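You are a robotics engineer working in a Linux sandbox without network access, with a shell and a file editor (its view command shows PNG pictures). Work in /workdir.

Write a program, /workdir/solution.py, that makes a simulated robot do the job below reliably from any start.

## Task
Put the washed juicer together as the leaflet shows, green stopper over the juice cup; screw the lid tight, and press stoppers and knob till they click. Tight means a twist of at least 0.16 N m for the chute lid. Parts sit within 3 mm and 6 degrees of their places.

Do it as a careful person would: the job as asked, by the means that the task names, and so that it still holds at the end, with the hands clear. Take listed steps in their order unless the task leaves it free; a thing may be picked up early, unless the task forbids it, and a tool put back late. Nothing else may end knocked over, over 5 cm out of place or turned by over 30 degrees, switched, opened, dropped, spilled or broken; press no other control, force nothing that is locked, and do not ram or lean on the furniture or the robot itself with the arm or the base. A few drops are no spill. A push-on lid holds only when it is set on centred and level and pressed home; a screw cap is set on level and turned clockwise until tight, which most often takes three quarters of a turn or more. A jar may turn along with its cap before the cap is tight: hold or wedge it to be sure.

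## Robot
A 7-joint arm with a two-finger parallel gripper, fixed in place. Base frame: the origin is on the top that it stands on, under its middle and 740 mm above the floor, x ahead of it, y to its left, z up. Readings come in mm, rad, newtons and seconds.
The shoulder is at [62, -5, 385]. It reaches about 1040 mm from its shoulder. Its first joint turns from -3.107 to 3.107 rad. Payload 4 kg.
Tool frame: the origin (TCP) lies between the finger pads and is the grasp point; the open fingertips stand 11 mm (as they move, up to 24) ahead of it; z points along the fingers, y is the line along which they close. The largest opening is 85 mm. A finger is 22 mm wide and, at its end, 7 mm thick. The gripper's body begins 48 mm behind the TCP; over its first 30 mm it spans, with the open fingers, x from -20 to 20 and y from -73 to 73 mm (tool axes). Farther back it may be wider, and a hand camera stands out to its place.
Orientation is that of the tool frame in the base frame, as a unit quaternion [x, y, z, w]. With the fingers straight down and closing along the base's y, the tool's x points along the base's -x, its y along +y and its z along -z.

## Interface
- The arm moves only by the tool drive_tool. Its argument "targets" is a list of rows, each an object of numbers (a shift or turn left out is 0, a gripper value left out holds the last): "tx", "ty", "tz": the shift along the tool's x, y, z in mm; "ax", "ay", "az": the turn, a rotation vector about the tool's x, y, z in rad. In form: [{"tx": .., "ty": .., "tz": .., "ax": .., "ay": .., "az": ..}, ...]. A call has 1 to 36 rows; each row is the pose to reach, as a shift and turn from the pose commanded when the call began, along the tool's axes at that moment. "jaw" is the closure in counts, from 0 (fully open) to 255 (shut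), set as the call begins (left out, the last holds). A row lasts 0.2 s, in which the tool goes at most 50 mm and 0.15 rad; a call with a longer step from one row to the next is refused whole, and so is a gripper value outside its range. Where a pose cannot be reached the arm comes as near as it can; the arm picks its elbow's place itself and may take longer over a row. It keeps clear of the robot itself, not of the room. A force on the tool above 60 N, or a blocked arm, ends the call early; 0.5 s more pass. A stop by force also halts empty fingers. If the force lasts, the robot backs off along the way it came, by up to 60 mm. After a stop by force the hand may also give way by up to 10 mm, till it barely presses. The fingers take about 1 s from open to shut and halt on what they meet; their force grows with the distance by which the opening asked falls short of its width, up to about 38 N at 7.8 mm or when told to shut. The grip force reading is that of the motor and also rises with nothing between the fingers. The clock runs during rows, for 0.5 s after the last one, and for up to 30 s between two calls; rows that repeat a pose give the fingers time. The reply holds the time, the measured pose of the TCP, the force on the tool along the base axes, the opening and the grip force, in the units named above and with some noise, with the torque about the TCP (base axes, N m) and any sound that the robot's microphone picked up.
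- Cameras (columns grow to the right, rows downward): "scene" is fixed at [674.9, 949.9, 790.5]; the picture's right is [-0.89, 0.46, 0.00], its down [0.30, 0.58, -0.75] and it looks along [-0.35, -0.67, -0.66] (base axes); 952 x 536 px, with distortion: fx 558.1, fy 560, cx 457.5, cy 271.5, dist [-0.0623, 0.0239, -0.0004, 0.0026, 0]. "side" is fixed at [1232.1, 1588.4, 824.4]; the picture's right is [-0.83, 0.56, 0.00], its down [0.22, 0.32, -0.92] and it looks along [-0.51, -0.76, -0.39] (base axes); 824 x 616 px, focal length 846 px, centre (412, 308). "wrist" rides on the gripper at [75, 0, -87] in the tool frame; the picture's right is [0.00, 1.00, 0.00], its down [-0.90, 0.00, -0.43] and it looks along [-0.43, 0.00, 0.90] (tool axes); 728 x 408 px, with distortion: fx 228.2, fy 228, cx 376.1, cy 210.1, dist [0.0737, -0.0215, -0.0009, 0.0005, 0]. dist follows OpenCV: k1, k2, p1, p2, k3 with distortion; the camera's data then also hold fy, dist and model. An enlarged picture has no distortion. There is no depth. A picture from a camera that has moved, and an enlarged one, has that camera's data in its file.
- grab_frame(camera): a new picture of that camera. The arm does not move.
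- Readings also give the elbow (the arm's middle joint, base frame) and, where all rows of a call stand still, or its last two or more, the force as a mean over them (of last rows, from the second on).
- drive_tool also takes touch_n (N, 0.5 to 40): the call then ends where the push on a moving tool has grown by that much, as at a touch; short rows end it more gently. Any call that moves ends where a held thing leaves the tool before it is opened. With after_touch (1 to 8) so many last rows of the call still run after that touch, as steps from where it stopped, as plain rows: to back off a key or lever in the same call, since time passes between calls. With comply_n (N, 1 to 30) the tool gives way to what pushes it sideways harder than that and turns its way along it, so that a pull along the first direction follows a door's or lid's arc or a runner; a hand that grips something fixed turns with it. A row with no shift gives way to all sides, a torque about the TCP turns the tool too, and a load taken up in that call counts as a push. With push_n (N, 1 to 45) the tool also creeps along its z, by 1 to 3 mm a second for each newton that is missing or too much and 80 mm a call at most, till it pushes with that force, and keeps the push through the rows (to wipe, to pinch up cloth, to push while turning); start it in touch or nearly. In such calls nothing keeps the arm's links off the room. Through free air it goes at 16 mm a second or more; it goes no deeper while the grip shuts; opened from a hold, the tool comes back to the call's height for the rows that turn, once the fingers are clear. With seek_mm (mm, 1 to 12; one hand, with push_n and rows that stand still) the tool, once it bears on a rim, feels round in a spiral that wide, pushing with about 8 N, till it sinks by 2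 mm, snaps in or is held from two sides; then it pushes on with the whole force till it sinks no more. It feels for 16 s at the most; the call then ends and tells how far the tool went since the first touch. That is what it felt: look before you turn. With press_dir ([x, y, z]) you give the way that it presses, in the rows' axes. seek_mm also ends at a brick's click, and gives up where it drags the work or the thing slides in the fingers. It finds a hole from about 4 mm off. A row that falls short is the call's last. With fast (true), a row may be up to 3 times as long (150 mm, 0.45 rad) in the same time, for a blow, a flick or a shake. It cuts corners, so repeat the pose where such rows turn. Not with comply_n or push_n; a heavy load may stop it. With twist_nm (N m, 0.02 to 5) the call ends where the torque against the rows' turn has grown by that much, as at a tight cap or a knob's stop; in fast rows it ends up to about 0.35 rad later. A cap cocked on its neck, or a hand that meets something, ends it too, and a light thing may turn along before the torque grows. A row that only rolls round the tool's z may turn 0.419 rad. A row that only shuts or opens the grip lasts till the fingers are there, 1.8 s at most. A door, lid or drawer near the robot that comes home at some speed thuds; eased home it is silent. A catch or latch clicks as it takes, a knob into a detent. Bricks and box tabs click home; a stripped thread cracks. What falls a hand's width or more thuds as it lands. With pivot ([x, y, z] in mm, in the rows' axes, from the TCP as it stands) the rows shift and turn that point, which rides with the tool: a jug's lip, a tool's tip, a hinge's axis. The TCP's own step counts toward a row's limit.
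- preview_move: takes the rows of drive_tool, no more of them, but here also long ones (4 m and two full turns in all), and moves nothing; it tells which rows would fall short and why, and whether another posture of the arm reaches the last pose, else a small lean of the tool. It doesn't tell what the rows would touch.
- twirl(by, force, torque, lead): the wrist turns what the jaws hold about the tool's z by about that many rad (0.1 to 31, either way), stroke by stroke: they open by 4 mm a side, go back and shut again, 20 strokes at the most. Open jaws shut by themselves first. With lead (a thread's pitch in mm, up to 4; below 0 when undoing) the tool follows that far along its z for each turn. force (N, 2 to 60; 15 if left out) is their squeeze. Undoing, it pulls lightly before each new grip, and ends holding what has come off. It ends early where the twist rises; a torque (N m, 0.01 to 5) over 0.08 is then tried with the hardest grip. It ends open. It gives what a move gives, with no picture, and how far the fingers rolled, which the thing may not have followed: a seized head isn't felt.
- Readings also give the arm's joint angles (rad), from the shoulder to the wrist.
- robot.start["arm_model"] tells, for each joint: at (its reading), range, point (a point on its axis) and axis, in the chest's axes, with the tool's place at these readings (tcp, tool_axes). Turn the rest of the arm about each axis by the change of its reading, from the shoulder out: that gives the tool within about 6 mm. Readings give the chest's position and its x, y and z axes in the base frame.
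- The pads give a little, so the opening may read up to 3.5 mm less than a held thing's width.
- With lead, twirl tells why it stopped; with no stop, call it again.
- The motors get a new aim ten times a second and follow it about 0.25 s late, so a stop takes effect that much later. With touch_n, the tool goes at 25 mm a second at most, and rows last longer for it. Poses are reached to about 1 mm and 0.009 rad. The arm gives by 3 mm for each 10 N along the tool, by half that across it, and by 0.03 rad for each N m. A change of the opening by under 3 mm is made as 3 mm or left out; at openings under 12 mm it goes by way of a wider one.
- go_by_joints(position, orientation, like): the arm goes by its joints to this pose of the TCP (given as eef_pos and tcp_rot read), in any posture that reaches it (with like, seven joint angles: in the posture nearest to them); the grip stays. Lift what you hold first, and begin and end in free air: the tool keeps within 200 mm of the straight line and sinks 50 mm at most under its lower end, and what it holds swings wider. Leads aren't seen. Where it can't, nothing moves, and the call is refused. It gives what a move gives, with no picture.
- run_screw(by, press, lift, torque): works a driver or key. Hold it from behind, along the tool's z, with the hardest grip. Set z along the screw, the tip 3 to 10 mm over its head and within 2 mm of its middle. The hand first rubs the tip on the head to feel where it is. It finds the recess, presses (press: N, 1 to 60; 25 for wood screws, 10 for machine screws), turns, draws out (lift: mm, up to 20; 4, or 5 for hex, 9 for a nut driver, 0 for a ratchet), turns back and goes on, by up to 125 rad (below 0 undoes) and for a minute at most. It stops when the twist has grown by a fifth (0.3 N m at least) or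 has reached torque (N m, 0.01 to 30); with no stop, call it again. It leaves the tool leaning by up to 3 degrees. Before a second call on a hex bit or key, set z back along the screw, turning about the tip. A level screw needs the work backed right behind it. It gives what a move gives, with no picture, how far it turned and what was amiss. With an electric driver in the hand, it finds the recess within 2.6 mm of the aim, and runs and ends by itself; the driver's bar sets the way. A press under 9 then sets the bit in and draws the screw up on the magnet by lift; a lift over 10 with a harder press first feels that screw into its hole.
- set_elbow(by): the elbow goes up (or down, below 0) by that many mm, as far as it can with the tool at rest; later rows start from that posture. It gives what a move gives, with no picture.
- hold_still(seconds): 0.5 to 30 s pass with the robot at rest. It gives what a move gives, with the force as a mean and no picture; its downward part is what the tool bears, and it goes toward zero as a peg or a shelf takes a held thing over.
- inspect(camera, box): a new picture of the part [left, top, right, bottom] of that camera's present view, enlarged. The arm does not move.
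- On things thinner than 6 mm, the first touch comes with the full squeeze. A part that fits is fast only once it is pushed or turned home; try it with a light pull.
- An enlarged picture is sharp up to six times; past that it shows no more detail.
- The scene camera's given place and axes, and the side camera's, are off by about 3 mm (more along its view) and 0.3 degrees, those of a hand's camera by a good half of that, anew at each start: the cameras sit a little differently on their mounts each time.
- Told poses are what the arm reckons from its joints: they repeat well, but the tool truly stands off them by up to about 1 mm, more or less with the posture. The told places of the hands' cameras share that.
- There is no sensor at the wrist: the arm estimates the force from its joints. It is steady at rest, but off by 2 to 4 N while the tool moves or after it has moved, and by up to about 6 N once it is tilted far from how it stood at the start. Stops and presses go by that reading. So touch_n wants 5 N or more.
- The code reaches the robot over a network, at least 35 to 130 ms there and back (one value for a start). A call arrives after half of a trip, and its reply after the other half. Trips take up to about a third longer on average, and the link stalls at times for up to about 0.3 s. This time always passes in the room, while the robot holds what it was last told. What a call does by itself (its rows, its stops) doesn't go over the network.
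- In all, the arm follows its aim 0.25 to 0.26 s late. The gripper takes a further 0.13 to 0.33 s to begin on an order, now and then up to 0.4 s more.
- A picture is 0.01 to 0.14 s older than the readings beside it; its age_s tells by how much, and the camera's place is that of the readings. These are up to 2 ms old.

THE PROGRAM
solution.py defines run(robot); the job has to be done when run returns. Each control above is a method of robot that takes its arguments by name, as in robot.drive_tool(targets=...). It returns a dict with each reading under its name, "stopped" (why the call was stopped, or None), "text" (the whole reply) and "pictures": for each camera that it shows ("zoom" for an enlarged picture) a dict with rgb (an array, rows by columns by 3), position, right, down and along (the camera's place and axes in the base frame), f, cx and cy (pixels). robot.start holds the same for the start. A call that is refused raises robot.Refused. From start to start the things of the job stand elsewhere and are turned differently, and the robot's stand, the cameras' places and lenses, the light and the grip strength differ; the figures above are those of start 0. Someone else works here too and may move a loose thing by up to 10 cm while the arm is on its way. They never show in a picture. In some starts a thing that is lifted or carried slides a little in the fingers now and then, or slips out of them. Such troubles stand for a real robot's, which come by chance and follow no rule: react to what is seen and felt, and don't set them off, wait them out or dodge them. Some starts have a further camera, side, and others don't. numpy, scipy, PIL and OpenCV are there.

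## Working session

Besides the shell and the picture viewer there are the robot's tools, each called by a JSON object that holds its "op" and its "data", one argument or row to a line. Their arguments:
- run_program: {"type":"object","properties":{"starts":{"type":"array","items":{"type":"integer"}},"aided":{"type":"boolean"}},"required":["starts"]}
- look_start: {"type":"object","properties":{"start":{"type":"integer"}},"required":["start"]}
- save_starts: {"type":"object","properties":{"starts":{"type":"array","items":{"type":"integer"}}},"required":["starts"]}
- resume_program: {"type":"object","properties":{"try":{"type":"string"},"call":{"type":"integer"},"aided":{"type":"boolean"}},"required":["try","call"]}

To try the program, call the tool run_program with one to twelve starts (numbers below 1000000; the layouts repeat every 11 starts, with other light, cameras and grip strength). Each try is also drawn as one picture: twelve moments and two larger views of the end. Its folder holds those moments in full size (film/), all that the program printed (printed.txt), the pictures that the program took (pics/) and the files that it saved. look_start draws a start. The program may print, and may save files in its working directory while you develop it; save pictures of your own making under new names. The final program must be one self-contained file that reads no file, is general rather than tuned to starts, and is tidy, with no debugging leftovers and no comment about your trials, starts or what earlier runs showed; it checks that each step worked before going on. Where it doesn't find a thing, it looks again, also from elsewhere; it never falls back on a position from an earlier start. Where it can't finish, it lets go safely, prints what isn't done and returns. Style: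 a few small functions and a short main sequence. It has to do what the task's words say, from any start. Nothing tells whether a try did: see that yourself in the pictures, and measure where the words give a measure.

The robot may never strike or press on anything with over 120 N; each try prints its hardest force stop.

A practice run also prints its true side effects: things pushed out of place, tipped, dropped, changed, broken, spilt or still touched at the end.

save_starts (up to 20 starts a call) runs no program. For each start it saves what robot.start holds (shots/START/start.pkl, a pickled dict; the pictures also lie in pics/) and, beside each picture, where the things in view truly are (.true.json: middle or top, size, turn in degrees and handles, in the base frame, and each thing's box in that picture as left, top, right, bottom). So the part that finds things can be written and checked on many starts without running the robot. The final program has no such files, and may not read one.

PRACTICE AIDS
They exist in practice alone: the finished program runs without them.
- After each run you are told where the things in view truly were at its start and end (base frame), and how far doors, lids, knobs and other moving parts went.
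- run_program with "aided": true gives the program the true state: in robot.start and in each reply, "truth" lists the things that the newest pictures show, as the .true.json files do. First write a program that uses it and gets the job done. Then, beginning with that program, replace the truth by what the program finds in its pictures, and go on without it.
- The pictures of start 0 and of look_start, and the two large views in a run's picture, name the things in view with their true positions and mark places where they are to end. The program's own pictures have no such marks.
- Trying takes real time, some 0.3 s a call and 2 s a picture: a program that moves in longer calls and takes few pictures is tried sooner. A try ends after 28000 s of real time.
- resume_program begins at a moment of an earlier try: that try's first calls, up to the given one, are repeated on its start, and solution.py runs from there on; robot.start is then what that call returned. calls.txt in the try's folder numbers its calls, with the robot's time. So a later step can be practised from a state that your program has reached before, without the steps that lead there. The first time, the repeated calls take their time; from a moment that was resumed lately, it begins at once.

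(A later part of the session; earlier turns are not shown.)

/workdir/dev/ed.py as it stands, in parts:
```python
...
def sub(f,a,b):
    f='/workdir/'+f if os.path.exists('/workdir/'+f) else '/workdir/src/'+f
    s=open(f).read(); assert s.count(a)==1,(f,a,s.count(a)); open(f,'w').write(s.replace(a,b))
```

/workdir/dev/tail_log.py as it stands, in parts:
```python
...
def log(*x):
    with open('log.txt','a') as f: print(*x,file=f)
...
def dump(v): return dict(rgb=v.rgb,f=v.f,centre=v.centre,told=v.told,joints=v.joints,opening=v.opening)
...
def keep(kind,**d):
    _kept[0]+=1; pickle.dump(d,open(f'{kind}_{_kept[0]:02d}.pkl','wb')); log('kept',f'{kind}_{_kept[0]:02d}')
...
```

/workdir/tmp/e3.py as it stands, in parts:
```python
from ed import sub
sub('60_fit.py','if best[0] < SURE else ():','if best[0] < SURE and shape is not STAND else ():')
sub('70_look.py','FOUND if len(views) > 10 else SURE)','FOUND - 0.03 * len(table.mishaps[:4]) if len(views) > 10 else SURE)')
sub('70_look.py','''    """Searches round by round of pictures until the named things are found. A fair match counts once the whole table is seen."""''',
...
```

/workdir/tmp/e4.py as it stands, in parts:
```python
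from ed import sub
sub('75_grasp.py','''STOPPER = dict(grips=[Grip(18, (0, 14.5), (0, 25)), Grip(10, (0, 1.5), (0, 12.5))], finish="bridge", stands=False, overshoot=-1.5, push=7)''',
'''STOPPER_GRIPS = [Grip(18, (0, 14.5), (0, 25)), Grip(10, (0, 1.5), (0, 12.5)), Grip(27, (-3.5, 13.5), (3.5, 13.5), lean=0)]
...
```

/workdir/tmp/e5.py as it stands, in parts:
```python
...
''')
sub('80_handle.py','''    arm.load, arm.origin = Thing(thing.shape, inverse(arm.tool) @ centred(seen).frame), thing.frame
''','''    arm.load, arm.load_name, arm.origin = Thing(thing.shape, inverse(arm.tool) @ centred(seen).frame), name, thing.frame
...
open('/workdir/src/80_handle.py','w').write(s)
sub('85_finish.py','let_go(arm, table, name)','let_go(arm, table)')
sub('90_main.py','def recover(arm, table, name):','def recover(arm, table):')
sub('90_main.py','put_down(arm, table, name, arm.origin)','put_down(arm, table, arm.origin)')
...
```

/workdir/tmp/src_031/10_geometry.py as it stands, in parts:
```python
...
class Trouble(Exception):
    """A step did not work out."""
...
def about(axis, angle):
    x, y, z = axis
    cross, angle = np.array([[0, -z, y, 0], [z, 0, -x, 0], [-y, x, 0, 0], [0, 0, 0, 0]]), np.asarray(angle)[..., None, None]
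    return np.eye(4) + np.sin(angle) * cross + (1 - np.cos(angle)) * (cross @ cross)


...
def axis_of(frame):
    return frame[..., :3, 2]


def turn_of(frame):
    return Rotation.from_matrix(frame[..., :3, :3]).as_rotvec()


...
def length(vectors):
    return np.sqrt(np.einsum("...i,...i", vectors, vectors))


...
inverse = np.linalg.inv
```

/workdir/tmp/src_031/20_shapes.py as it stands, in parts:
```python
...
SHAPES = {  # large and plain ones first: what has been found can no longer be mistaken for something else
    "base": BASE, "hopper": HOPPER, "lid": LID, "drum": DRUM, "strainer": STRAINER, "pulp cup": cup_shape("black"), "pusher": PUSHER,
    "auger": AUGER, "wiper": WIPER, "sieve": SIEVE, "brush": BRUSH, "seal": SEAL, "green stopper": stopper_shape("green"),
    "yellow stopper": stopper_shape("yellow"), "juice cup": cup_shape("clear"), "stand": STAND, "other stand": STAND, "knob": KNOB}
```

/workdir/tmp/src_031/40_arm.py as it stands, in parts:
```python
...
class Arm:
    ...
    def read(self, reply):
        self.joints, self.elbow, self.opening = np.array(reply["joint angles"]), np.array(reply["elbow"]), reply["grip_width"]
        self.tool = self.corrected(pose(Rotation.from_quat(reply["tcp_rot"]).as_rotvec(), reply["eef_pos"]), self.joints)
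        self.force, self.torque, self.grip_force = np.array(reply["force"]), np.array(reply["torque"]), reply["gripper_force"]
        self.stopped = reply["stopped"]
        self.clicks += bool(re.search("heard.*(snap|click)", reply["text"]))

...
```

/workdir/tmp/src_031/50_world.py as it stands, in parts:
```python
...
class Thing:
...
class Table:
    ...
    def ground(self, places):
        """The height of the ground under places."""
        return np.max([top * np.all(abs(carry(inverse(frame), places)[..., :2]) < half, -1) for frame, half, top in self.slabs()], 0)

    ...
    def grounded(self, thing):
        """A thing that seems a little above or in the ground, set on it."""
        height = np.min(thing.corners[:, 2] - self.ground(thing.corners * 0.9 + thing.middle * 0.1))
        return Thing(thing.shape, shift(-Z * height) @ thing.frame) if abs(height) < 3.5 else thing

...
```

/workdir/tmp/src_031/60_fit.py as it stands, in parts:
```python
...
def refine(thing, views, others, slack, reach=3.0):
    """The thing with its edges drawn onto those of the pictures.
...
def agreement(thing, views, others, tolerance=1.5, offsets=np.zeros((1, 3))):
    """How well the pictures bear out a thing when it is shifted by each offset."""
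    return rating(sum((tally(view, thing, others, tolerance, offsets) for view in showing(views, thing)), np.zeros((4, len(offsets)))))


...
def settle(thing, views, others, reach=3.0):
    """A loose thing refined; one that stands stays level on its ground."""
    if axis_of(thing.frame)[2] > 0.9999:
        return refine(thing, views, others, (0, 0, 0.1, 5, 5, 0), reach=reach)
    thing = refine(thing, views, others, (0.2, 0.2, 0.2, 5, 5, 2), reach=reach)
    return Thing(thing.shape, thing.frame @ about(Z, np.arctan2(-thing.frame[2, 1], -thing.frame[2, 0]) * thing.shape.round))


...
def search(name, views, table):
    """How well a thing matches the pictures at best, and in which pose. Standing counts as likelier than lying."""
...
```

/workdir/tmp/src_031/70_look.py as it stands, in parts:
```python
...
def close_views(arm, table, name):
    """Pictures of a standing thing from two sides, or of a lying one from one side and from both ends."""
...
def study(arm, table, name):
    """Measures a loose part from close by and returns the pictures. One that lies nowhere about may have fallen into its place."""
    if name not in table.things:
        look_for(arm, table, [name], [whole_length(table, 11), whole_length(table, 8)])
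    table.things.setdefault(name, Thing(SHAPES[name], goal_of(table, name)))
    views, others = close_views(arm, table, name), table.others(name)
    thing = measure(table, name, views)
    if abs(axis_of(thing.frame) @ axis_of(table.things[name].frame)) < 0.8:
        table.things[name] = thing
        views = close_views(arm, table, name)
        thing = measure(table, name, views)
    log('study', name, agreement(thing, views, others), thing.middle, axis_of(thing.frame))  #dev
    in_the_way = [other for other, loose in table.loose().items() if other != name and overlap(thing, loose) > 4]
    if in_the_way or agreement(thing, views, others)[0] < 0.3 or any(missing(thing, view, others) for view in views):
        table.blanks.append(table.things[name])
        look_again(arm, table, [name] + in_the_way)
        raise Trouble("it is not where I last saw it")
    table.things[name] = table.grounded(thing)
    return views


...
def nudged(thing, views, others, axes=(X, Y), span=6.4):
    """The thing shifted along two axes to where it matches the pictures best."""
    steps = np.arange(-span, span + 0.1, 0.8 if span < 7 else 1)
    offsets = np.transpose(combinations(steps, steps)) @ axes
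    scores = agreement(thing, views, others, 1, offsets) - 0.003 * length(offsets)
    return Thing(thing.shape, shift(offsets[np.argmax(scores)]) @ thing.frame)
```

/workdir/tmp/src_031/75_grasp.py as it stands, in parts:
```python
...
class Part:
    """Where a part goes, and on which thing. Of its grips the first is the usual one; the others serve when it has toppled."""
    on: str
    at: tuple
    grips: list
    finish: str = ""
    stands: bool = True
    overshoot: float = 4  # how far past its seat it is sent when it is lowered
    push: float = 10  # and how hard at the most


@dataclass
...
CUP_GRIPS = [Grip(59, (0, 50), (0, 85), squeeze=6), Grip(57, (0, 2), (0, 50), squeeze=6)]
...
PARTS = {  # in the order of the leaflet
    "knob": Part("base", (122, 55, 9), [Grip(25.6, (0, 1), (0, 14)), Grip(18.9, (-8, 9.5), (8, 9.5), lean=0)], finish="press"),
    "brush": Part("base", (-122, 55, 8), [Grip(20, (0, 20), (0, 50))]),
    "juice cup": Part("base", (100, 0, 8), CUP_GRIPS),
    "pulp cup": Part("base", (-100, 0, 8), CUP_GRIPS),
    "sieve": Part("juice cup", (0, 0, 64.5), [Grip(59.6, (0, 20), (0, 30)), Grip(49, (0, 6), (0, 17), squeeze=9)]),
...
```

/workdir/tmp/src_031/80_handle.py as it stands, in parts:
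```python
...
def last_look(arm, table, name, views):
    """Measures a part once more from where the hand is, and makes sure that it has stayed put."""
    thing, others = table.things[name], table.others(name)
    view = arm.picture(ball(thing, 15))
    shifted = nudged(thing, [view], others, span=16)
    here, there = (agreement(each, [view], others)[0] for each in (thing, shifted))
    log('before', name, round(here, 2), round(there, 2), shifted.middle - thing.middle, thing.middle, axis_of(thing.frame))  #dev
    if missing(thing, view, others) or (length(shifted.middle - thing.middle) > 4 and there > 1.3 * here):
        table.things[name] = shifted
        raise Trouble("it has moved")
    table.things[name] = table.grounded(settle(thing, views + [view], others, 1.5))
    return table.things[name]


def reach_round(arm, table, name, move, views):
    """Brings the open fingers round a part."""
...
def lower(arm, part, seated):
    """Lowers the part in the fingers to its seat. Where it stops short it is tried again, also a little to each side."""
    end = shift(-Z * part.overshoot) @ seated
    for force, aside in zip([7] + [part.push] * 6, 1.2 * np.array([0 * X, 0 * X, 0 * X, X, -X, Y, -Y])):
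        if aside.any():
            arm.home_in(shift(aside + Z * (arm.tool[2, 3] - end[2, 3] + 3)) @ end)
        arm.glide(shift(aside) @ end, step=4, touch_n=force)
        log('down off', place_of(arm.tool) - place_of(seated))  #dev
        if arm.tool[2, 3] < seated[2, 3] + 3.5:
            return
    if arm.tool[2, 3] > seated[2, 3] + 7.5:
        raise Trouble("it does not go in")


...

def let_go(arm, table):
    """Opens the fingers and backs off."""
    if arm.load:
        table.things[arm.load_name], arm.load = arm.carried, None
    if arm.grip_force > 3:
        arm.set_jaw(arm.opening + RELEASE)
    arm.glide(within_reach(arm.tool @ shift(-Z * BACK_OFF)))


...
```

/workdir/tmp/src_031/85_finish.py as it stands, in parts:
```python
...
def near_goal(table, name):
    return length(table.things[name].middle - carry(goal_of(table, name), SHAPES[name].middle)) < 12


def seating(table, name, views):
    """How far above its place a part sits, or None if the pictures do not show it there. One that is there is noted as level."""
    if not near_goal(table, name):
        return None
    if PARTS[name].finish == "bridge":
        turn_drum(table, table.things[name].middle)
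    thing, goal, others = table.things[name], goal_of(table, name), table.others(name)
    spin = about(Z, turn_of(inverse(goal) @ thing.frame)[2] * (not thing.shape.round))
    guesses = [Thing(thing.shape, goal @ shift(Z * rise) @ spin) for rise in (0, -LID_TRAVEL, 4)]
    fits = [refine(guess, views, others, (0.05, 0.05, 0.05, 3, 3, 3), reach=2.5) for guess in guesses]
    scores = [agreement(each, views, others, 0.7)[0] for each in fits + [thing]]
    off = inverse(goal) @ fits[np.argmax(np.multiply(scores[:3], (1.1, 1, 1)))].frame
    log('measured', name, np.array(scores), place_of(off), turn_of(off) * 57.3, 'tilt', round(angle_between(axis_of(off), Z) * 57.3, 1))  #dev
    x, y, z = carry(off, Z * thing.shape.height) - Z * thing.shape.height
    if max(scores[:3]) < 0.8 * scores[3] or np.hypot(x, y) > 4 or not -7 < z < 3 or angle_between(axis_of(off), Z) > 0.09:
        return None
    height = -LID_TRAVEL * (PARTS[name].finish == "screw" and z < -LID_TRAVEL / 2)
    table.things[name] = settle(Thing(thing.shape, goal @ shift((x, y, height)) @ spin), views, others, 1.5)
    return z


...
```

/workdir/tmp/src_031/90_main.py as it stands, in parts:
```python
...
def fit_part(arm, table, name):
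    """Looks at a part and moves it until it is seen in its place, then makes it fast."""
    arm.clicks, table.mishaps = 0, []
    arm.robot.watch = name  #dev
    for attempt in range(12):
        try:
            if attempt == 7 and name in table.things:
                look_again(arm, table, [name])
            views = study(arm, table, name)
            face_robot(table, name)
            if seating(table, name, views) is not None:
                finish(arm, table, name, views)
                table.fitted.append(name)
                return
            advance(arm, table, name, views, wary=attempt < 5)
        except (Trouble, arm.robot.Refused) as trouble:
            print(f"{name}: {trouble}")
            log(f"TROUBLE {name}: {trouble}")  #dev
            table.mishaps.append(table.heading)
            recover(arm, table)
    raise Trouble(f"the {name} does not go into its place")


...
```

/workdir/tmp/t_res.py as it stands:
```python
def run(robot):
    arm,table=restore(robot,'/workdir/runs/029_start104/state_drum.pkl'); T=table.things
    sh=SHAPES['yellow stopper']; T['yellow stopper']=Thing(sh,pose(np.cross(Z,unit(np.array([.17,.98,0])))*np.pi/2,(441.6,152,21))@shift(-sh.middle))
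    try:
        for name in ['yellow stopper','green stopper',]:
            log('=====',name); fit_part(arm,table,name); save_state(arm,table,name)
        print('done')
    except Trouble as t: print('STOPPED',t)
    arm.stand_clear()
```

```bash
cd /workdir && cat dev/mkres.sh; cat dev/build.sh; ls runs | tail -30; sed -n 1,60p runs/031_start111/log.txt | cut -c1-200
```

```text
#!/bin/bash
# mkres.sh RUN PREV_STATE 'python setup' name1 name2...
run=$1; st=$2; setup=$3; shift 3; names=$(printf "'%s'," "$@")
cat > /workdir/tmp/t_res.py <<EOF
def run(robot):
    arm,table=restore(robot,'/workdir/runs/$run/state_$st.pkl'); T=table.things
    $setup
    try:
        for name in [$names]:
            log('=====',name); fit_part(arm,table,name); save_state(arm,table,name)
        print('done')
    except Trouble as t: print('STOPPED',t)
    arm.stand_clear()
EOF
/workdir/dev/build.sh /workdir/tmp/t_res.py
#!/bin/bash
cd /workdir; if [ -n "$1" ]; then cat src/*.py dev/tail_log.py "$@" > solution.py; else cat src/*.py | grep -v '#dev$' > solution.py; fi
python3 -c "import ast;ast.parse(open('solution.py').read())"
028_start92
028_start93
028_start94
028_start95
028_start96
028_start97
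028_start98
029_start100
029_start101
029_start102
029_start103
029_start104
029_start105
029_start106
029_start107
029_start108
029_start109
029_start99
030_start104
031_start110
031_start111
031_start112
031_start113
031_start114
031_start115
031_start116
031_start117
031_start118
031_start119
031_start120
#1 drive targets=7 fast=True t 2.4 | p [-159.0, -246.4, 400.3] | F [0.9, 0.7, -1.8] | T [-0.13, 0.14, 0.05] | w 85.1 | gf 0.1 | q [-1.901, -0.155, 0.288, 2.065, 0.154, 0.932, -1.045] | 
#2 inspe box=[256, 88, 519, 235]  
#3 drive targets=5 fast=True t 4.3 | p [-47.2, -397.7, 399.9] | F [0.9, 1.0, -0.9] | T [-0.12, 0.09, 0.08] | w 85.1 | gf 0.1 | q [-1.627, 0.377, 0.038, 1.454, 0.236, 1.492, -1.491] | 
#4 inspe box=[239, 88, 500, 234]  
#5 drive targets=3 fast=True t 5.8 | p [65.7, -321.7, 407.6] | F [2.3, -0.5, -0.6] | T [0.05, 0.24, -0.03] | w 85.1 | gf 0.1 | q [-1.372, 0.077, -0.037, 1.805, 0.239, 1.323, -1.874] | 
#6 inspe box=[246, 87, 512, 236]  
#7 drive targets=3 fast=True t 7.3 | p [178.5, -397.4, 399.4] | F [1.2, 0.5, 0.9] | T [0.05, 0.15, 0.16] | w 85.1 | gf 0.0 | q [-1.253, 0.471, -0.124, 1.316, 0.188, 1.639, -2.002] | 
#8 inspe box=[239, 88, 500, 235]  
#9 drive targets=3 fast=True t 8.9 | p [289.8, -322.1, 408.7] | F [1.8, 1.0, -0.9] | T [-0.1, 0.15, -0.06] | w 85.1 | gf 0.1 | q [-0.963, 0.337, -0.199, 1.475, 0.225, 1.508, -2.405] | 
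#10 inspe box=[246, 87, 512, 235]  
#11 drive targets=3 fast=True t 10.3 | p [364.7, -387.2, 404.6] | F [2.5, 0.5, 0.1] | T [-0.04, 0.29, 0.16] | w 85.1 | gf 0.1 | q [-0.988, 0.635, -0.182, 1.002, 0.099, 1.733, -2.285] | 
#12 inspe box=[241, 91, 502, 237]  
#13 drive targets=13 fast=True t 14.0 | p [411.1, -262.4, 401.9] | F [3.0, 0.9, -1.2] | T [-0.08, 0.34, -0.02] | w 85.1 | gf 0.1 | q [-1.414, 0.278, -1.004, 1.721, 0.358, 1.044, -0.003] | 
#14 drive targets=3 fast=True t 15.2 | p [410.3, -247.1, 400.5] | F [2.1, -1.2, -0.4] | T [0.22, 0.19, 0.01] | w 85.1 | gf 0.1 | q [-1.552, 0.251, -1.164, 1.803, 0.379, 0.962, 0.286] | 
#15 inspe box=[232, 88, 495, 235]  
#16 drive targets=5 fast=True t 17.4 | p [522.4, -397.4, 398.6] | F [0.5, -0.3, 0.3] | T [0.17, 0.04, -0.07] | w 85.1 | gf 0.0 | q [-1.168, 0.899, -0.963, 0.789, 0.41, 1.59, 0.496] | 
#17 inspe box=[253, 88, 514, 234]  
#18 drive targets=5 fast=True t 19.4 | p [635.3, -246.7, 401.1] | F [2.1, -1.1, -2.1] | T [0.16, 0.21, 0.04] | w 85.1 | gf 0.0 | q [-0.747, 0.691, -0.822, 1.127, 0.686, 1.271, 0.003] | 
#19 inspe box=[232, 88, 495, 235]  
#20 drive targets=5 fast=True t 22.0 | p [684.5, -358.4, 390.6] | F [1.9, -0.9, 0.2] | T [0.25, 0.25, 0.16] | w 85.1 | gf 0.1 | q [-0.888, 0.983, -0.916, 0.634, 0.483, 1.377, 0.387] | 
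#21 inspe box=[247, 86, 512, 235]  
#22 drive targets=8 fast=True t 43.8 | p [335.8, -253.9, 318.0] | F [1.0, 0.8, -0.6] | T [0.03, 0.13, 0.11] | w 85.1 | gf 0.1 | q [-1.281, 0.496, -0.902, 1.733, 0.471, 1.281, 0.236] | 
#23 inspe box=[220, 47, 529, 220]  
#24 inspe box=[254, 218, 499, 355]  
#25 set_e by=200 t 45.5 | p [335.9, -253.7, 317.9] | F [0.9, 0.7, -1.1] | T [0.03, 0.13, 0.07] | w 85.1 | gf 0.2 | q [-1.086, 0.408, -0.586, 1.738, 0.325, 1.222, 0.391] | out of reach, approached as f
#26 drive targets=9 fast=True t 48.2 | p [297.1, -199.5, 315.5] | F [0.7, 0.0, -0.9] | T [0.1, -0.07, -0.08] | w 85.1 | gf 0.0 | q [-0.047, 0.035, 0.473, 2.182, 0.253, 0.831, -1.218] | 
#27 inspe box=[292, 110, 466, 208]  
#28 inspe box=[254, 218, 499, 355]  
#29 drive targets=9 fast=True t 51.0 | p [255.8, -251.7, 319.0] | F [1.4, 0.0, -0.6] | T [0.17, 0.13, 0.04] | w 85.1 | gf 0.0 | q [-0.34, 0.075, 0.763, 2.124, -0.248, 0.899, -1.894] | 
#30 inspe box=[229, 45, 534, 216]  
#31 inspe box=[254, 218, 499, 355]  
#32 drive targets=9 fast=True t 53.8 | p [296.6, -291.7, 318.2] | F [1.6, 1.1, -0.8] | T [-0.03, 0.16, -0.01] | w 85.1 | gf 0.0 | q [-1.133, 0.361, -0.215, 1.738, -0.031, 1.18, -0.63] | 
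#33 inspe box=[279, 105, 475, 215]  
#34 inspe box=[254, 218, 499, 355]  
cam [-0.22  1.02 -0.72] [-0.05 -2.58  0.42] [ 0.01  0.32 -0.02  0.19 -0.43  0.27 -0.01] [1.19 1.21 1.19] mat [449.79 179.03] [ -0.76 -50.4  -12.  ]
found base [ 297.48 -252.55   88.  ] [0. 0. 1.]
found hopper [ 710.29 -157.49   32.  ] [0. 0. 1.]
found lid [ 536.34 -135.73   68.  ] [0. 0. 1.]
found drum [  69.34 -238.97   39.5 ] [0. 0. 1.]
found strainer [   4.45 -472.98   51.5 ] [0. 0. 1.]
found pulp cup [-225.76 -492.     29.25] [-0.99 -0.15  0.03]
found pusher [ 538.63 -435.66   59.  ] [0. 0. 1.]
found auger [ 448.83 -429.7    48.  ] [0. 0. 1.]
found wiper [ -95.91 -335.61   45.  ] [0. 0. 1.]
found sieve [ 759.   -402.9    23.37] [ 0.48 -0.01  0.87]
found brush [ 692.76 -392.52   60.  ] [0. 0. 1.]
found seal [ 339.66 -364.05   22.  ] [0. 0. 1.]
found green stopper [ 284.5  -452.25   21.09] [-0.3  -0.95 -0.02]
found yellow stopper [ 165.44 -450.77   23.1 ] [-0.44  0.89 -0.13]
found juice cup [ 552.77 -314.27   54.5 ] [0. 0. 1.]
found stand [ 197.89 -412.92   17.  ] [0. 0. 1.]
found other stand [ 397.73 -412.96   17.  ] [0. 0. 1.]
found knob [  89.75 -384.22   21.45] [0. 0. 1.]
STATE survey call 34 cpu 118
===== knob
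#35 drive targets=8 fast=True t 86.1 | p [121.4, -364.1, 154.3] | F [2.0, 2.4, 0.5] | T [-0.19, 0.15, 0.15] | w 85.1 | gf 0.0 | q [-1.204, 0.641, -0.155, 2.066, 0.766, 0.712, 0.051] | 
#36 inspe box=[316, 124, 437, 192]  
#37 drive targets=14 fast=True t 89.9 | p [61.1, -384.2, 157.0] | F [2.2, 0.5, -1.2] | T [-0.01, 0.36, -0.07] | w 85.1 | gf 0.0 | q [-1.866, 0.639, -0.016, 2.011, -0.567, 0.679, -0.81] | 
#38 inspe box=[316, 125, 437, 193]  
study knob [0.62] [  89.94 -386.52   21.45] [0. 0. 1.]
```

```bash
cd /workdir && cat dev/t_all.py; ls dev
```

```text
def run(robot):
    r=Spy(robot); arm=Arm(r); r.arm=arm; to_do=list(PARTS)
    try:
        table=look_over_table(arm)
        log('cam',place_of(arm.camera_error),turn_of(arm.camera_error)*1e3,arm.joint_errors*1e3,arm.gains,'mat',table.half,place_of(inverse(table.things['base'].frame)@table.mat))
        for k,t in table.things.items(): log('found',k,t.middle,axis_of(t.frame))
        save_state(arm,table,'survey')
        while to_do:
            log('=====',to_do[0]); fit_part(arm,table,to_do[0]); save_state(arm,table,to_do.pop(0))
        print('done')
    except Trouble as t: print('STOPPED',t,to_do)
    arm.stand_clear()
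build.sh
c1.py
c2.py
c3.py
c4.py
c5.py
c6.py
cal0.npy
data.py
e1.py
e2.py
e3.py
e4.py
e5.py
ed.py
fake.py
kin.py
lg.sh
lib0.py
loads.py
m1.py
m2.py
m3.py
m4.py
meas.py
mkres.sh
mont.py
p1.py
p2.py
p3.py
p4.py
p5.py
p6.py
p7.py
p8.py
pick.py
prof.py
prof1.py
prof2.py
q1.py
q2.py
q3.py
q4.py
q5.py
q6.py
q7.py
r1.py
r2.py
r3.py
r4.py
r5.py
r6.py
r7.py
s1.py
s10.py
s11.py
s12.py
s13.py
s14.py
s2.py
s3.py
s4.py
s5.py
s6.py
s7.py
s8.py
s9.py
t_all.py
t_cached.py
t_prev.py
t_study.py
t_survey.py
t_x.py
tail_log.py
u1.py
u10.py
u2.py
u3.py
u4.py
u5.py
u6.py
u7.py
u8.py
u9.py
v1.py
v10.py
v11.py
v12.py
v13.py
v14.py
v15.py
v16.py
v2.py
v3.py
v4.py
v5.py
v6.py
v7.py
v8.py
v9.py
```

```bash
cd /workdir && cat > tmp/st1.py <<'EOF'
import re,glob,collections,numpy as np
D=collections.defaultdict(list); M=collections.defaultdict(list); B=[]
for f in sorted(glob.glob('runs/0[23][0-9]_start*/log.txt')):
    run=f.split('/')[1]
    if int(run[:3])<27: continue
    part=None; L=open(f).read().split('\n'); last=None
    for i,l in enumerate(L):
        if l.startswith('====='): part=l[6:].strip()
        if l.startswith('down off'):
            v=[float(x) for x in re.findall(r'-?\d+\.?\d*(?:e-?\d+)?',l)]
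            D[part].append((v[2],run,i))
        if l.startswith('measured'):
            a=re.findall(r'\[([^\]]*)\]',l); off=[float(x) for x in a[1].split()]; tilt=float(l.split()[-1])
            M[part].append((off[2],tilt,np.hypot(*off[:2]),run))
        if l.startswith('before'):
            for k in L[i+1:i+2]:
                m=re.search(r'targets=(\d+) touch_n=10',k)
                if m and int(m[1])>3: B.append((run,part,k[:40]))
for p,v in D.items():
    z=np.array([x[0] for x in v]); print('down',p,len(z),np.percentile(z,[0,10,50,90]).round(1),[(x[0],x[1][4:]) for x in v if x[0]>np.median(z)+1.2][:14])
for p,v in M.items():
    z=np.array([x[:3] for x in v]); print('meas',p,len(z),np.percentile(z[:,0],[0,10,50,90]).round(1),np.percentile(z[:,1],[50,90]).round(1),[(x[0],x[1],x[3][4:]) for x in v if x[0]>np.median(z[:,0])+1.2 or x[1]>2][:10])
print(B)
EOF
python3 tmp/st1.py
```

```text
down knob 46 [-0.4  1.6  2.2  2.5] [(12.42, 'start66'), (4.32, 'start66'), (13.87, 'start80')]
down brush 49 [-0.8 -0.2  0.1  0.5] [(1.32, 'start114')]
down juice cup 41 [-0.4 -0.1  0.2  0.4] [(2.43, 'start105')]
down pulp cup 62 [-4.2 -0.2  0.3  1.6] [(2.49, 'start105'), (3.84, 'start111'), (3.74, 'start111'), (3.64, 'start111'), (3.94, 'start111'), (2.74, 'start111'), (1.64, 'start118')]
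down sieve 56 [-2.7  0.1  0.5  2.5] [(3.8, 'start105'), (3.7, 'start105'), (3.9, 'start105'), (3.7, 'start105'), (3.6, 'start105'), (3.5, 'start105')]
down drum 49 [-1.7 -0.9 -0.5  6. ] [(2.06, 'start91'), (6.51, 'start100'), (2.93, 'start106'), (6.3, 'start107'), (6.3, 'start107'), (6.3, 'start107'), (2.8, 'start107'), (1.65, 'start110'), (3.3, 'start111'), (6.97, 'start112'), (5.88, 'start113'), (5.18, 'start113')]
down yellow stopper 52 [-0.1  1.1  1.6  5.5] [(7.51, 'start60'), (6.81, 'start60'), (5.33, 'start74'), (6.33, 'start80'), (5.83, 'start80'), (7.01, 'start81'), (5.49, 'start89')]
down green stopper 55 [0.6 1.  1.6 2.8] [(10.23, 'start71'), (9.43, 'start71'), (8.12, 'start75'), (7.06, 'start110'), (3.26, 'start111')]
down seal 51 [-1.2 -1.   0.5  1.5] [(31.53, 'start63'), (1.76, 'start80'), (1.68, 'start106'), (5.83, 'start109')]
down wiper 53 [-0.   0.2  0.5 44.4] [(2.67, 'start75'), (1.86, 'start101'), (46.78, 'start105'), (45.58, 'start105'), (44.38, 'start105'), (46.08, 'start105'), (44.28, 'start105'), (44.68, 'start105'), (44.78, 'start105'), (4.67, 'start108'), (4.37, 'start108'), (4.37, 'start108'), (3.77, 'start108'), (3.97, 'start108')]
down strainer 48 [-0.2  0.1  0.3  4.3] [(13.87, 'start75'), (3.28, 'start91'), (4.53, 'start97'), (4.23, 'start97'), (3.83, 'start97'), (4.13, 'start97'), (3.93, 'start97'), (3.73, 'start97'), (3.53, 'start97'), (13.27, 'start99'), (13.34, 'start110'), (14.5, 'start113')]
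down auger 38 [-2.4 -1.3 -0.9 -0.6] [(0.54, 'start95')]
down lid 43 [-0.5 -0.2  0.1  5.9] [(8.1, 'start75'), (7.5, 'start75'), (8.04, 'start80'), (7.24, 'start80'), (7.7, 'start97')]
down hopper 50 [-1.9 -1.2 -0.4 29.6] [(10.15, 'start91'), (1.75, 'start91'), (26.65, 'start105'), (29.91, 'start114'), (29.91, 'start114'), (30.01, 'start114'), (29.61, 'start114'), (29.61, 'start114'), (29.61, 'start114'), (29.71, 'start114'), (2.67, 'start114')]
down pusher 70 [-3.1 -2.5 -1.8 55.3] [(37.28, 'start60'), (36.58, 'start60'), (35.08, 'start60'), (34.58, 'start60'), (34.78, 'start60'), (34.68, 'start60'), (34.88, 'start60'), (-0.06, 'start60'), (55.27, 'start66'), (54.77, 'start66'), (0.03, 'start76'), (34.94, 'start93'), (34.74, 'start93'), (34.84, 'start93')]
meas knob 42 [0.4 1.2 1.8 2.2] [0.2 0.5] []
meas brush 47 [-2.7 -2.2 -1.   0.2] [0.2 0.7] [(0.62, 0.4, 'start94'), (0.54, 0.3, 'start104'), (0.37, 0.2, 'start107'), (0.38, 0.3, 'start109'), (0.34, 0.5, 'start99')]
meas juice cup 41 [-1.2 -0.2  0.3  0.6] [0.4 0.7] []
meas pulp cup 41 [-1.5  0.   0.4  0.8] [0.6 0.9] [(0.13, 3.8, 'start105'), (2.67, 2.5, 'start111')]
meas sieve 41 [-1.1 -0.2  0.4  0.9] [0.4 0.8] [(2.24, 0.7, 'start71')]
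meas drum 42 [-3.3 -1.7 -1.3 -0.6] [0.2 0.3] [(0.65, 0.3, 'start71')]
meas yellow stopper 42 [-1.  -0.5 -0.   0.5] [0.3 0.4] [(1.56, 0.3, 'start63'), (1.28, 0.4, 'start71')]
meas green stopper 53 [-9.4 -1.4  0.1  0.5] [0.2 0.4] [(1.59, 0.4, 'start66'), (4.82, 0.3, 'start71'), (1.53, 0.1, 'start71')]
meas seal 38 [-1.5 -0.9 -0.4  0.7] [1.  2.7] [(0.93, 1.6, 'start60'), (0.52, 2.3, 'start67'), (0.01, 2.6, 'start74'), (0.01, 2.8, 'start89'), (0.82, 2.9, 'start98'), (-0.04, 3.3, 'start108'), (0.41, 2.1, 'start113'), (-0.64, 2.9, 'start114'), (-0.15, 2.7, 'start116'), (0.06, 2.4, 'start117')]
meas wiper 38 [-1.4  0.   0.3  0.8] [0.2 0.6] [(1.88, 0.7, 'start66')]
meas strainer 38 [-1.  -0.5 -0.1  0.2] [0.5 0.7] []
meas auger 38 [-1.5 -1.   0.1  1.1] [0.6 1.1] [(1.54, 1.0, 'start95'), (1.47, 0.9, 'start96')]
meas lid 76 [-5.7 -4.5 -2.  -0.2] [0.1 0.2] [(-0.65, 0.1, 'start60'), (-0.61, 0.1, 'start67'), (-0.79, 0.1, 'start74'), (-0.53, 0.2, 'start75'), (-0.33, 0.2, 'start76'), (-0.04, 0.1, 'start81'), (-0.29, 0.0, 'start89'), (-0.48, 0.1, 'start90'), (-0.49, 0.1, 'start91'), (-0.36, 0.1, 'start92')]
meas hopper 38 [-1.3 -0.9 -0.4 -0.1] [0.9 1.1] []
meas pusher 38 [-2.3 -2.1 -1.8 -1.4] [0.3 3.1] [(-1.96, 2.9, 'start60'), (-1.33, 3.1, 'start66'), (-2.1, 2.7, 'start74'), (-1.75, 2.9, 'start75'), (-1.47, 3.1, 'start81'), (-1.94, 3.1, 'start89'), (-1.73, 2.9, 'start95'), (-1.38, 3.4, 'start100'), (-1.28, 3.5, 'start105'), (-2.08, 3.4, 'start107')]
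[('029_start105', 'wiper', '#550 drive targets=5 touch_n=10 t 1079.0'), ('029_start105', 'hopper', '#716 drive targets=12 touch_n=10 t 1387.'), ('031_start111', 'green stopper', '#406 drive targets=5 touch_n=10 t 776.8 '), ('031_start111', 'green stopper', '#444 drive targets=29 touch_n=10 t 893.6')]
```

```bash
cd /workdir && grep -n "TROUBLE\|=====\|STATE" runs/031_start111/log.txt | tail -30; awk '/^#44[0-9] |^#45[0-5] /' runs/031_start111/log.txt | cut -c1-260; cat dev/tail_log.py
```

```text
54:STATE survey call 34 cpu 118
55:===== knob
108:STATE knob call 73 cpu 128
109:===== brush
151:STATE brush call 103 cpu 137
152:===== juice cup
191:STATE juice cup call 130 cpu 144
192:===== pulp cup
249:TROUBLE pulp cup: it slipped out of the fingers
332:STATE pulp cup call 239 cpu 236
333:===== sieve
402:STATE sieve call 288 cpu 264
403:===== drum
440:STATE drum call 313 cpu 277
441:===== yellow stopper
501:STATE yellow stopper call 357 cpu 298
502:===== green stopper
524:TROUBLE green stopper: it slipped out of the fingers
575:TROUBLE green stopper: the fingers closed to 10.4 mm
601:TROUBLE green stopper: it is not where I last saw it
627:TROUBLE green stopper: the fingers met something
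728:TROUBLE green stopper: it has not clicked
811:TROUBLE green stopper: I can't get the fingers round it
829:TROUBLE green stopper: I can't get the fingers round it
887:TROUBLE green stopper: it is not where I last saw it
974:TROUBLE green stopper: it is not where I last saw it
1028:TROUBLE green stopper: it is not where I last saw it
#440 inspe box=[314, 125, 436, 193]  
#441 drive targets=13 fast=True jaw=183 t 889.9 | p [265.6, -416.9, 68.6] | F [4.0, -3.2, 0.1] | T [0.32, 0.21, 0.13] | w 23.6 | gf 0.1 | q [-2.142, 1.511, -0.464, 2.232, 0.988, -0.922, 0.787] | 
#442 inspe box=[36, 41, 692, 408]  
#443 inspe box=[314, 181, 436, 249]  
#444 drive targets=29 touch_n=10 t 893.6 | p [279.0, -429.2, 69.4] | F [4.9, -4.1, -1.7] | T [0.02, -0.04, -0.08] | w 23.6 | gf 0.0 | q [-1.628, 1.548, -0.272, 2.388, 0.494, -1.714, 0.642] | stopped in row 6 TOUCH | 
#445 drive targets=28 touch_n=9 t 894.8 | p [277.9, -430.5, 69.1] | F [4.2, -3.2, -3.7] | T [-0.2, -0.06, -0.19] | w 23.6 | gf 0.0 | q [-1.602, 1.581, -0.33, 2.398, 0.393, -1.789, 0.653] | stopped in row 3 TOUCH | 
#446 drive targets=2 t 895.7 | p [260.1, -433.9, 91.7] | F [3.8, -2.9, -3.0] | T [-0.23, -0.07, -0.18] | w 23.6 | gf 0.1 | q [-1.642, 1.515, -0.305, 2.454, 0.417, -1.772, 0.639] | 
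#447 set_e by=200 t 897.1 | p [260.5, -433.9, 91.4] | F [3.5, -3.1, -2.8] | T [-0.02, -0.05, -0.09] | w 23.6 | gf 0.0 | q [-1.524, 1.482, -0.188, 2.456, 0.387, -1.836, 0.485] | out of reach, approached as far as the arm can row 1 | 
#448 drive targets=12 fast=True t 902.0 | p [295.9, -461.0, 159.7] | F [3.1, -1.0, -2.3] | T [0.19, 0.24, 0.12] | w 23.6 | gf 0.1 | q [-1.466, 0.824, -0.244, 1.58, -0.269, 0.805, -0.888] | 
#449 inspe box=[315, 127, 437, 195]  
#450 drive targets=13 fast=True t 905.6 | p [345.1, -417.4, 156.5] | F [2.4, 1.1, -0.6] | T [-0.19, 0.12, 0.07] | w 23.6 | gf 0.1 | q [-0.908, 0.803, -0.288, 1.677, 0.831, 0.897, 0.134] | 
#451 inspe box=[314, 125, 436, 193]  
#452 drive targets=13 fast=True jaw=159 t 938.9 | p [271.4, -503.6, 57.5] | F [3.4, -0.4, 1.1] | T [0.24, 0.46, 0.25] | w 31.7 | gf 0.0 | q [-1.772, 1.778, -1.04, 0.494, 0.157, 1.737, 2.135] | 
#453 inspe box=[36, 41, 692, 408]  
#454 inspe box=[315, 169, 437, 237]  
#455 drive targets=2 touch_n=10 t 940.7 | p [269.2, -501.6, 55.1] | F [3.0, -0.1, 0.9] | T [0.08, 0.32, 0.13] | w 31.7 | gf 0.1 | q [-1.819, 1.766, -1.038, 0.585, 0.155, 1.663, 2.121] | 

# ---- dev
import pickle, time, os
def log(*x):
    with open('log.txt','a') as f: print(*x,file=f)
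np.set_printoptions(suppress=True,precision=2,linewidth=200)
def dump(v): return dict(rgb=v.rgb,f=v.f,centre=v.centre,told=v.told,joints=v.joints,opening=v.opening)
_kept=[0]
def keep(kind,**d):
    _kept[0]+=1; pickle.dump(d,open(f'{kind}_{_kept[0]:02d}.pkl','wb')); log('kept',f'{kind}_{_kept[0]:02d}')
def brief(t):
    t=t.replace('\n',' | ')+' |'
    for k in ('elbow','chest position','chest axes',"joints allow a turn about the tool's z of",'tcp_rot'): t=re.sub(r'\| '+k+r': [^|]*','',t)
    for a,b in (('eef_pos','p'),('joint angles','q'),('grip_width','w'),('gripper_force','gf'),('torque','T'),('mean force','mF'),('force: ','F: '),(': ',' '),
                ("; the commanded pose now lies on the row's line, as far along as the tool got",''),('the force on the tool changed by as much as was asked','TOUCH')): t=t.replace(a,b)
    return t
KEY={'clear juice cup':'juice cup','black pulp cup':'pulp cup','green froth sieve':'sieve','juicer drum':'drum','orange shaft seal':'seal','grey wiper frame':'wiper','mesh strainer':'strainer','brown auger':'auger','red hopper':'hopper','black pusher':'pusher','mesh brush':'brush','green juice stopper':'green stopper','yellow pulp stopper':'yellow stopper','chute lid':'lid','speed knob':'knob','juicer motor base':'base'}
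class Spy:
    def __init__(s,r): s.r=r; s.start=r.start; s.Refused=r.Refused; s.n=0; s.watch=None; s.arm=None; s.true=None
    def resumed(s):
        s.start=dict(s.start); s.start.update({k:v for k,v in s.r.hold_still(seconds=.5).items() if k!='pictures'}); s.start['pictures']=s.r.grab_frame(camera='wrist')['pictures']; return s
    def __getattr__(s,k):
        def f(**kw):
            s.n+=1
            try: r=getattr(s.r,k)(**kw)
            except s.r.Refused as e:
                log(f'#{s.n} {k} REFUSED',e); raise
            o={a:(len(b) if a=='targets' else np.round(b,2) if a=='press_dir' else b) for a,b in kw.items() if a not in('position','orientation','like','camera')}
            extra=''
            if 'eef_pos' not in r and 'heard' in r['text']: log('SOUND',r['text'][:300])
            for t in r.get('truth') or []:
                if KEY.get(t['name'])==s.watch and k in('inspect','grab_frame'):
                    s.true=t; extra=f"TRUE {t['centre']} tilt {t['tilt']} yaw {t['yaw']}"
                    if s.arm and s.arm.load: extra+=f" true-believed in tool {carry(inverse(s.arm.tool),np.array(t['centre']))-s.arm.load.middle} tilt {57.3*angle_between(axis_of(s.arm.tool@s.arm.load.frame),Z):.1f}"
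            log(f'#{s.n}',k[:5],*[f'{a}={b}' for a,b in o.items()],brief(r['text']) if 'eef_pos' in r and k!='preview_move' else r['text'][:150].replace('\n',' ') if k=='preview_move' else '',extra)
            return r
        return f
def outside(robot,point,half=60,camera='scene'):
    p=robot.grab_frame(camera=camera)['pictures'][camera]; v=View(p); c=v.project(np.array(point,float)); h=half*v.scale(np.array(point,float))
    k=p['rgb'].shape[1]/p['rgb'].shape[0]
    return robot.inspect(camera=camera,box=[int(c[0]-h*k),int(c[1]-h),int(c[0]+h*k),int(c[1]+h)])
def save_state(arm,table,name):
    pickle.dump(dict(error=arm.camera_error,joint_errors=arm.joint_errors,gains=arm.gains,mat=table.mat,half=table.half,frames={k:t.frame for k,t in table.things.items()},fitted=table.fitted,call=arm.robot.n),open(f'state_{name}.pkl','wb'))
    log('STATE',name,'call',arm.robot.n,'cpu',round(time.process_time()))
def restore(robot,path):
    r=Spy(robot).resumed(); arm=Arm(r); r.arm=arm; st=pickle.load(open(path,'rb')); arm.camera_error=st['error']; arm.gains=st['gains']; arm.joint_errors=st.get('joint_errors',np.zeros(7))
    table=Table(st['mat'],st.get('half',np.array([450.,180]))); table.things={k:Thing(SHAPES[k],f) for k,f in st['frames'].items()}; table.fitted=st['fitted']
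    return arm,table
```

```bash
cd /workdir && cp -r src tmp/src_031b && cat dev/ed.py && cat > tmp/e40.py <<'EOF'
from ed import sub
sub('60_fit.py','''    """A loose thing refined; one that stands stays level on its ground."""
    if axis_of(thing.frame)[2] > 0.9999:
        return refine(thing, views, others, (0, 0, 0.1, 5, 5, 0), reach=reach)
    thing = refine(thing, views, others, (0.2, 0.2, 0.2, 5, 5, 2), reach=reach)
    return Thing(thing.shape, thing.frame @ about(Z, np.arctan2(-thing.frame[2, 1], -thing.frame[2, 0]) * thing.shape.round))
''','''    """A loose thing refined; one that stands stays level on its ground."""
    stands = axis_of(thing.frame)[2] > 0.9999
    return refine(thing, views, others, (0, 0, 0.1, 5, 5, 0) if stands else (0.2, 0.2, 0.2, 5, 5, 2), reach=reach)
''')
sub('70_look.py','''    table.things[name] = table.grounded(thing)
    return views
''','''    table.things[name] = table.grounded(rolled_level(thing))
    return views


def rolled_level(thing):
    """A round thing that leans, turned about its axis till its y is level, so that some of its holds come from straight above."""
    leans = thing.shape.round and axis_of(thing.frame)[2] <= 0.9999
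    return Thing(thing.shape, thing.frame @ about(Z, np.arctan2(-thing.frame[2, 1], -thing.frame[2, 0]) * leans))


def check_base(arm, table):
    """Measures the motor base anew. If it has been pushed aside, what is fitted to it has gone along."""
    base, others, views = table.things["base"], table.others("base"), close_views(arm, table, "base")
    seen = settle(nudged(base, views, others, span=25), views, others)
    log('base', seen.middle - base.middle, 57.3 * turn_of(inverse(base.frame) @ seen.frame), agreement(seen, views, others), agreement(base, views, others))  #dev
    keep('base', views=[dump(view) for view in views], frames={k: t.frame for k, t in table.things.items()}, error=arm.camera_error, joint_errors=arm.joint_errors, gains=arm.gains)  #dev
    if length(seen.corners - base.corners).max() > 3 and agreement(seen, views, others)[0] > 1.3 * agreement(base, views, others)[0]:
        for name in ["base"] + table.fitted:
            table.things[name] = Thing(SHAPES[name], seen.frame @ inverse(base.frame) @ table.things[name].frame)
''')
sub('80_handle.py','''    table.things[name] = table.grounded(settle(thing, views + [view], others, 1.5))
    return table.things[name]
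''','''    table.things[name] = table.grounded(settle(thing, views + [view], others, 1.5))
    if length(turn_of(inverse(thing.frame) @ table.things[name].frame)) > 0.2:
        raise Trouble("it lies otherwise than it seemed")
    return table.things[name]
''')
sub('80_handle.py','if arm.tool[2, 3] < seated[2, 3] + 3.5:','if arm.tool[2, 3] < seated[2, 3] + part.proud + 0.5:')
sub('85_finish.py','not -7 < z < 3 or','not -7 < z < PARTS[name].proud or')
sub('75_grasp.py','''    push: float = 10  # and how hard at the most
''','''    push: float = 10  # and how hard at the most
    proud: float = 3  # how far above its seat it may seem to stay
''')
sub('75_grasp.py','''Part("base", (100, 0, 8), CUP_GRIPS)''','''Part("base", (100, 0, 8), CUP_GRIPS, proud=1.8)''')
sub('75_grasp.py','''Part("base", (-100, 0, 8), CUP_GRIPS)''','''Part("base", (-100, 0, 8), CUP_GRIPS, proud=1.8)''')
sub('90_main.py','''        let_go(arm, table)


def fit_part''','''        let_go(arm, table)
        check_base(arm, table)


def fit_part''')
sub('90_main.py','''    for attempt in range(12):
        try:
            if attempt == 7 and name in table.things:''','''    for attempt in range(16):
        try:
            if attempt in (7, 12) and name in table.things and not near_goal(table, name):''')
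EOF
PYTHONPATH=dev python3 tmp/e40.py; grep -c "" src/*.py | tail -3
python3 - <<'EOF'
import re,glob,collections
c=collections.Counter()
for f in sorted(glob.glob('/workdir/runs/0[23][0-9]_start*/log.txt')):
    L=open(f).read().split('\n')
    for i,l in enumerate(L):
        if l.startswith('before'):
            m=re.search(r'targets=(\d+) touch_n=10',L[i+1])
            if m: 
                c[int(m[1])]+=1
                if int(m[1])>2: print(f.split('/')[3],l[:110],m[1])
print(c)
EOF
cat runs/031_start111/calls.txt | sed -n '440,452p' | cut -c1-120
```

```text
import os
def sub(f,a,b):
    f='/workdir/'+f if os.path.exists('/workdir/'+f) else '/workdir/src/'+f
    s=open(f).read(); assert s.count(a)==1,(f,a,s.count(a)); open(f,'w').write(s.replace(a,b))
src/80_handle.py:188
src/85_finish.py:105
src/90_main.py:58
022_start48 before sieve 0.61 0.64 [-1.  0.  0.] [424.57  -4.44  34.7 ] [0.03 0.   1.  ] 6
022_start48 before sieve 0.59 0.63 [-1.  0.  0.] [424.65  -4.67  34.96] [0.03 0.   1.  ] 5
022_start53 before knob 0.54 0.56 [ 1. -1.  0.] [391.71 490.8   20.89] [-0.03  0.02  1.  ] 7
023_start63 before seal 0.46 0.46 [-1.  0.  0.] [570.12 353.52  23.09] [0.04 0.04 1.  ] 26
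027_start71 before yellow stopper 0.53 0.53 [0. 0. 0.] [482.27 216.99  22.45] [-0.59  0.8  -0.13] 3
029_start105 before wiper 0.54 0.59 [ 2. -1.  0.] [ 301.51 -272.81   46.09] [ 0.02 -0.01  1.  ] 5
029_start105 before auger 0.32 0.53 [3. 1. 0.] [ 515.01 -178.88   49.36] [0.03 0.04 1.  ] 3
029_start105 before hopper 0.35 0.56 [ 1. -2.  0.] [632.52 276.07  32.71] [0.02 0.03 1.  ] 12
031_start111 before green stopper 0.68 0.68 [0. 0. 0.] [ 275.75 -476.45   25.54] [ 0.01  0.   -1.  ] 5
031_start111 before green stopper 0.58 0.68 [ 1. -1.  0.] [ 329.18 -456.89   25.57] [ 0.01  0.   -1.  ] 29
Counter({2: 1014, 5: 3, 3: 2, 6: 1, 7: 1, 26: 1, 12: 1, 29: 1})
440 856.3 s inspect
441 889.9 s drive_tool
442 889.9 s inspect
443 890.2 s inspect
444 893.6 s drive_tool
445 894.8 s drive_tool
446 895.7 s drive_tool
447 897.1 s set_elbow
448 902.0 s drive_tool
449 902.1 s inspect
450 905.6 s drive_tool
451 905.6 s inspect
452 938.9 s drive_tool
```

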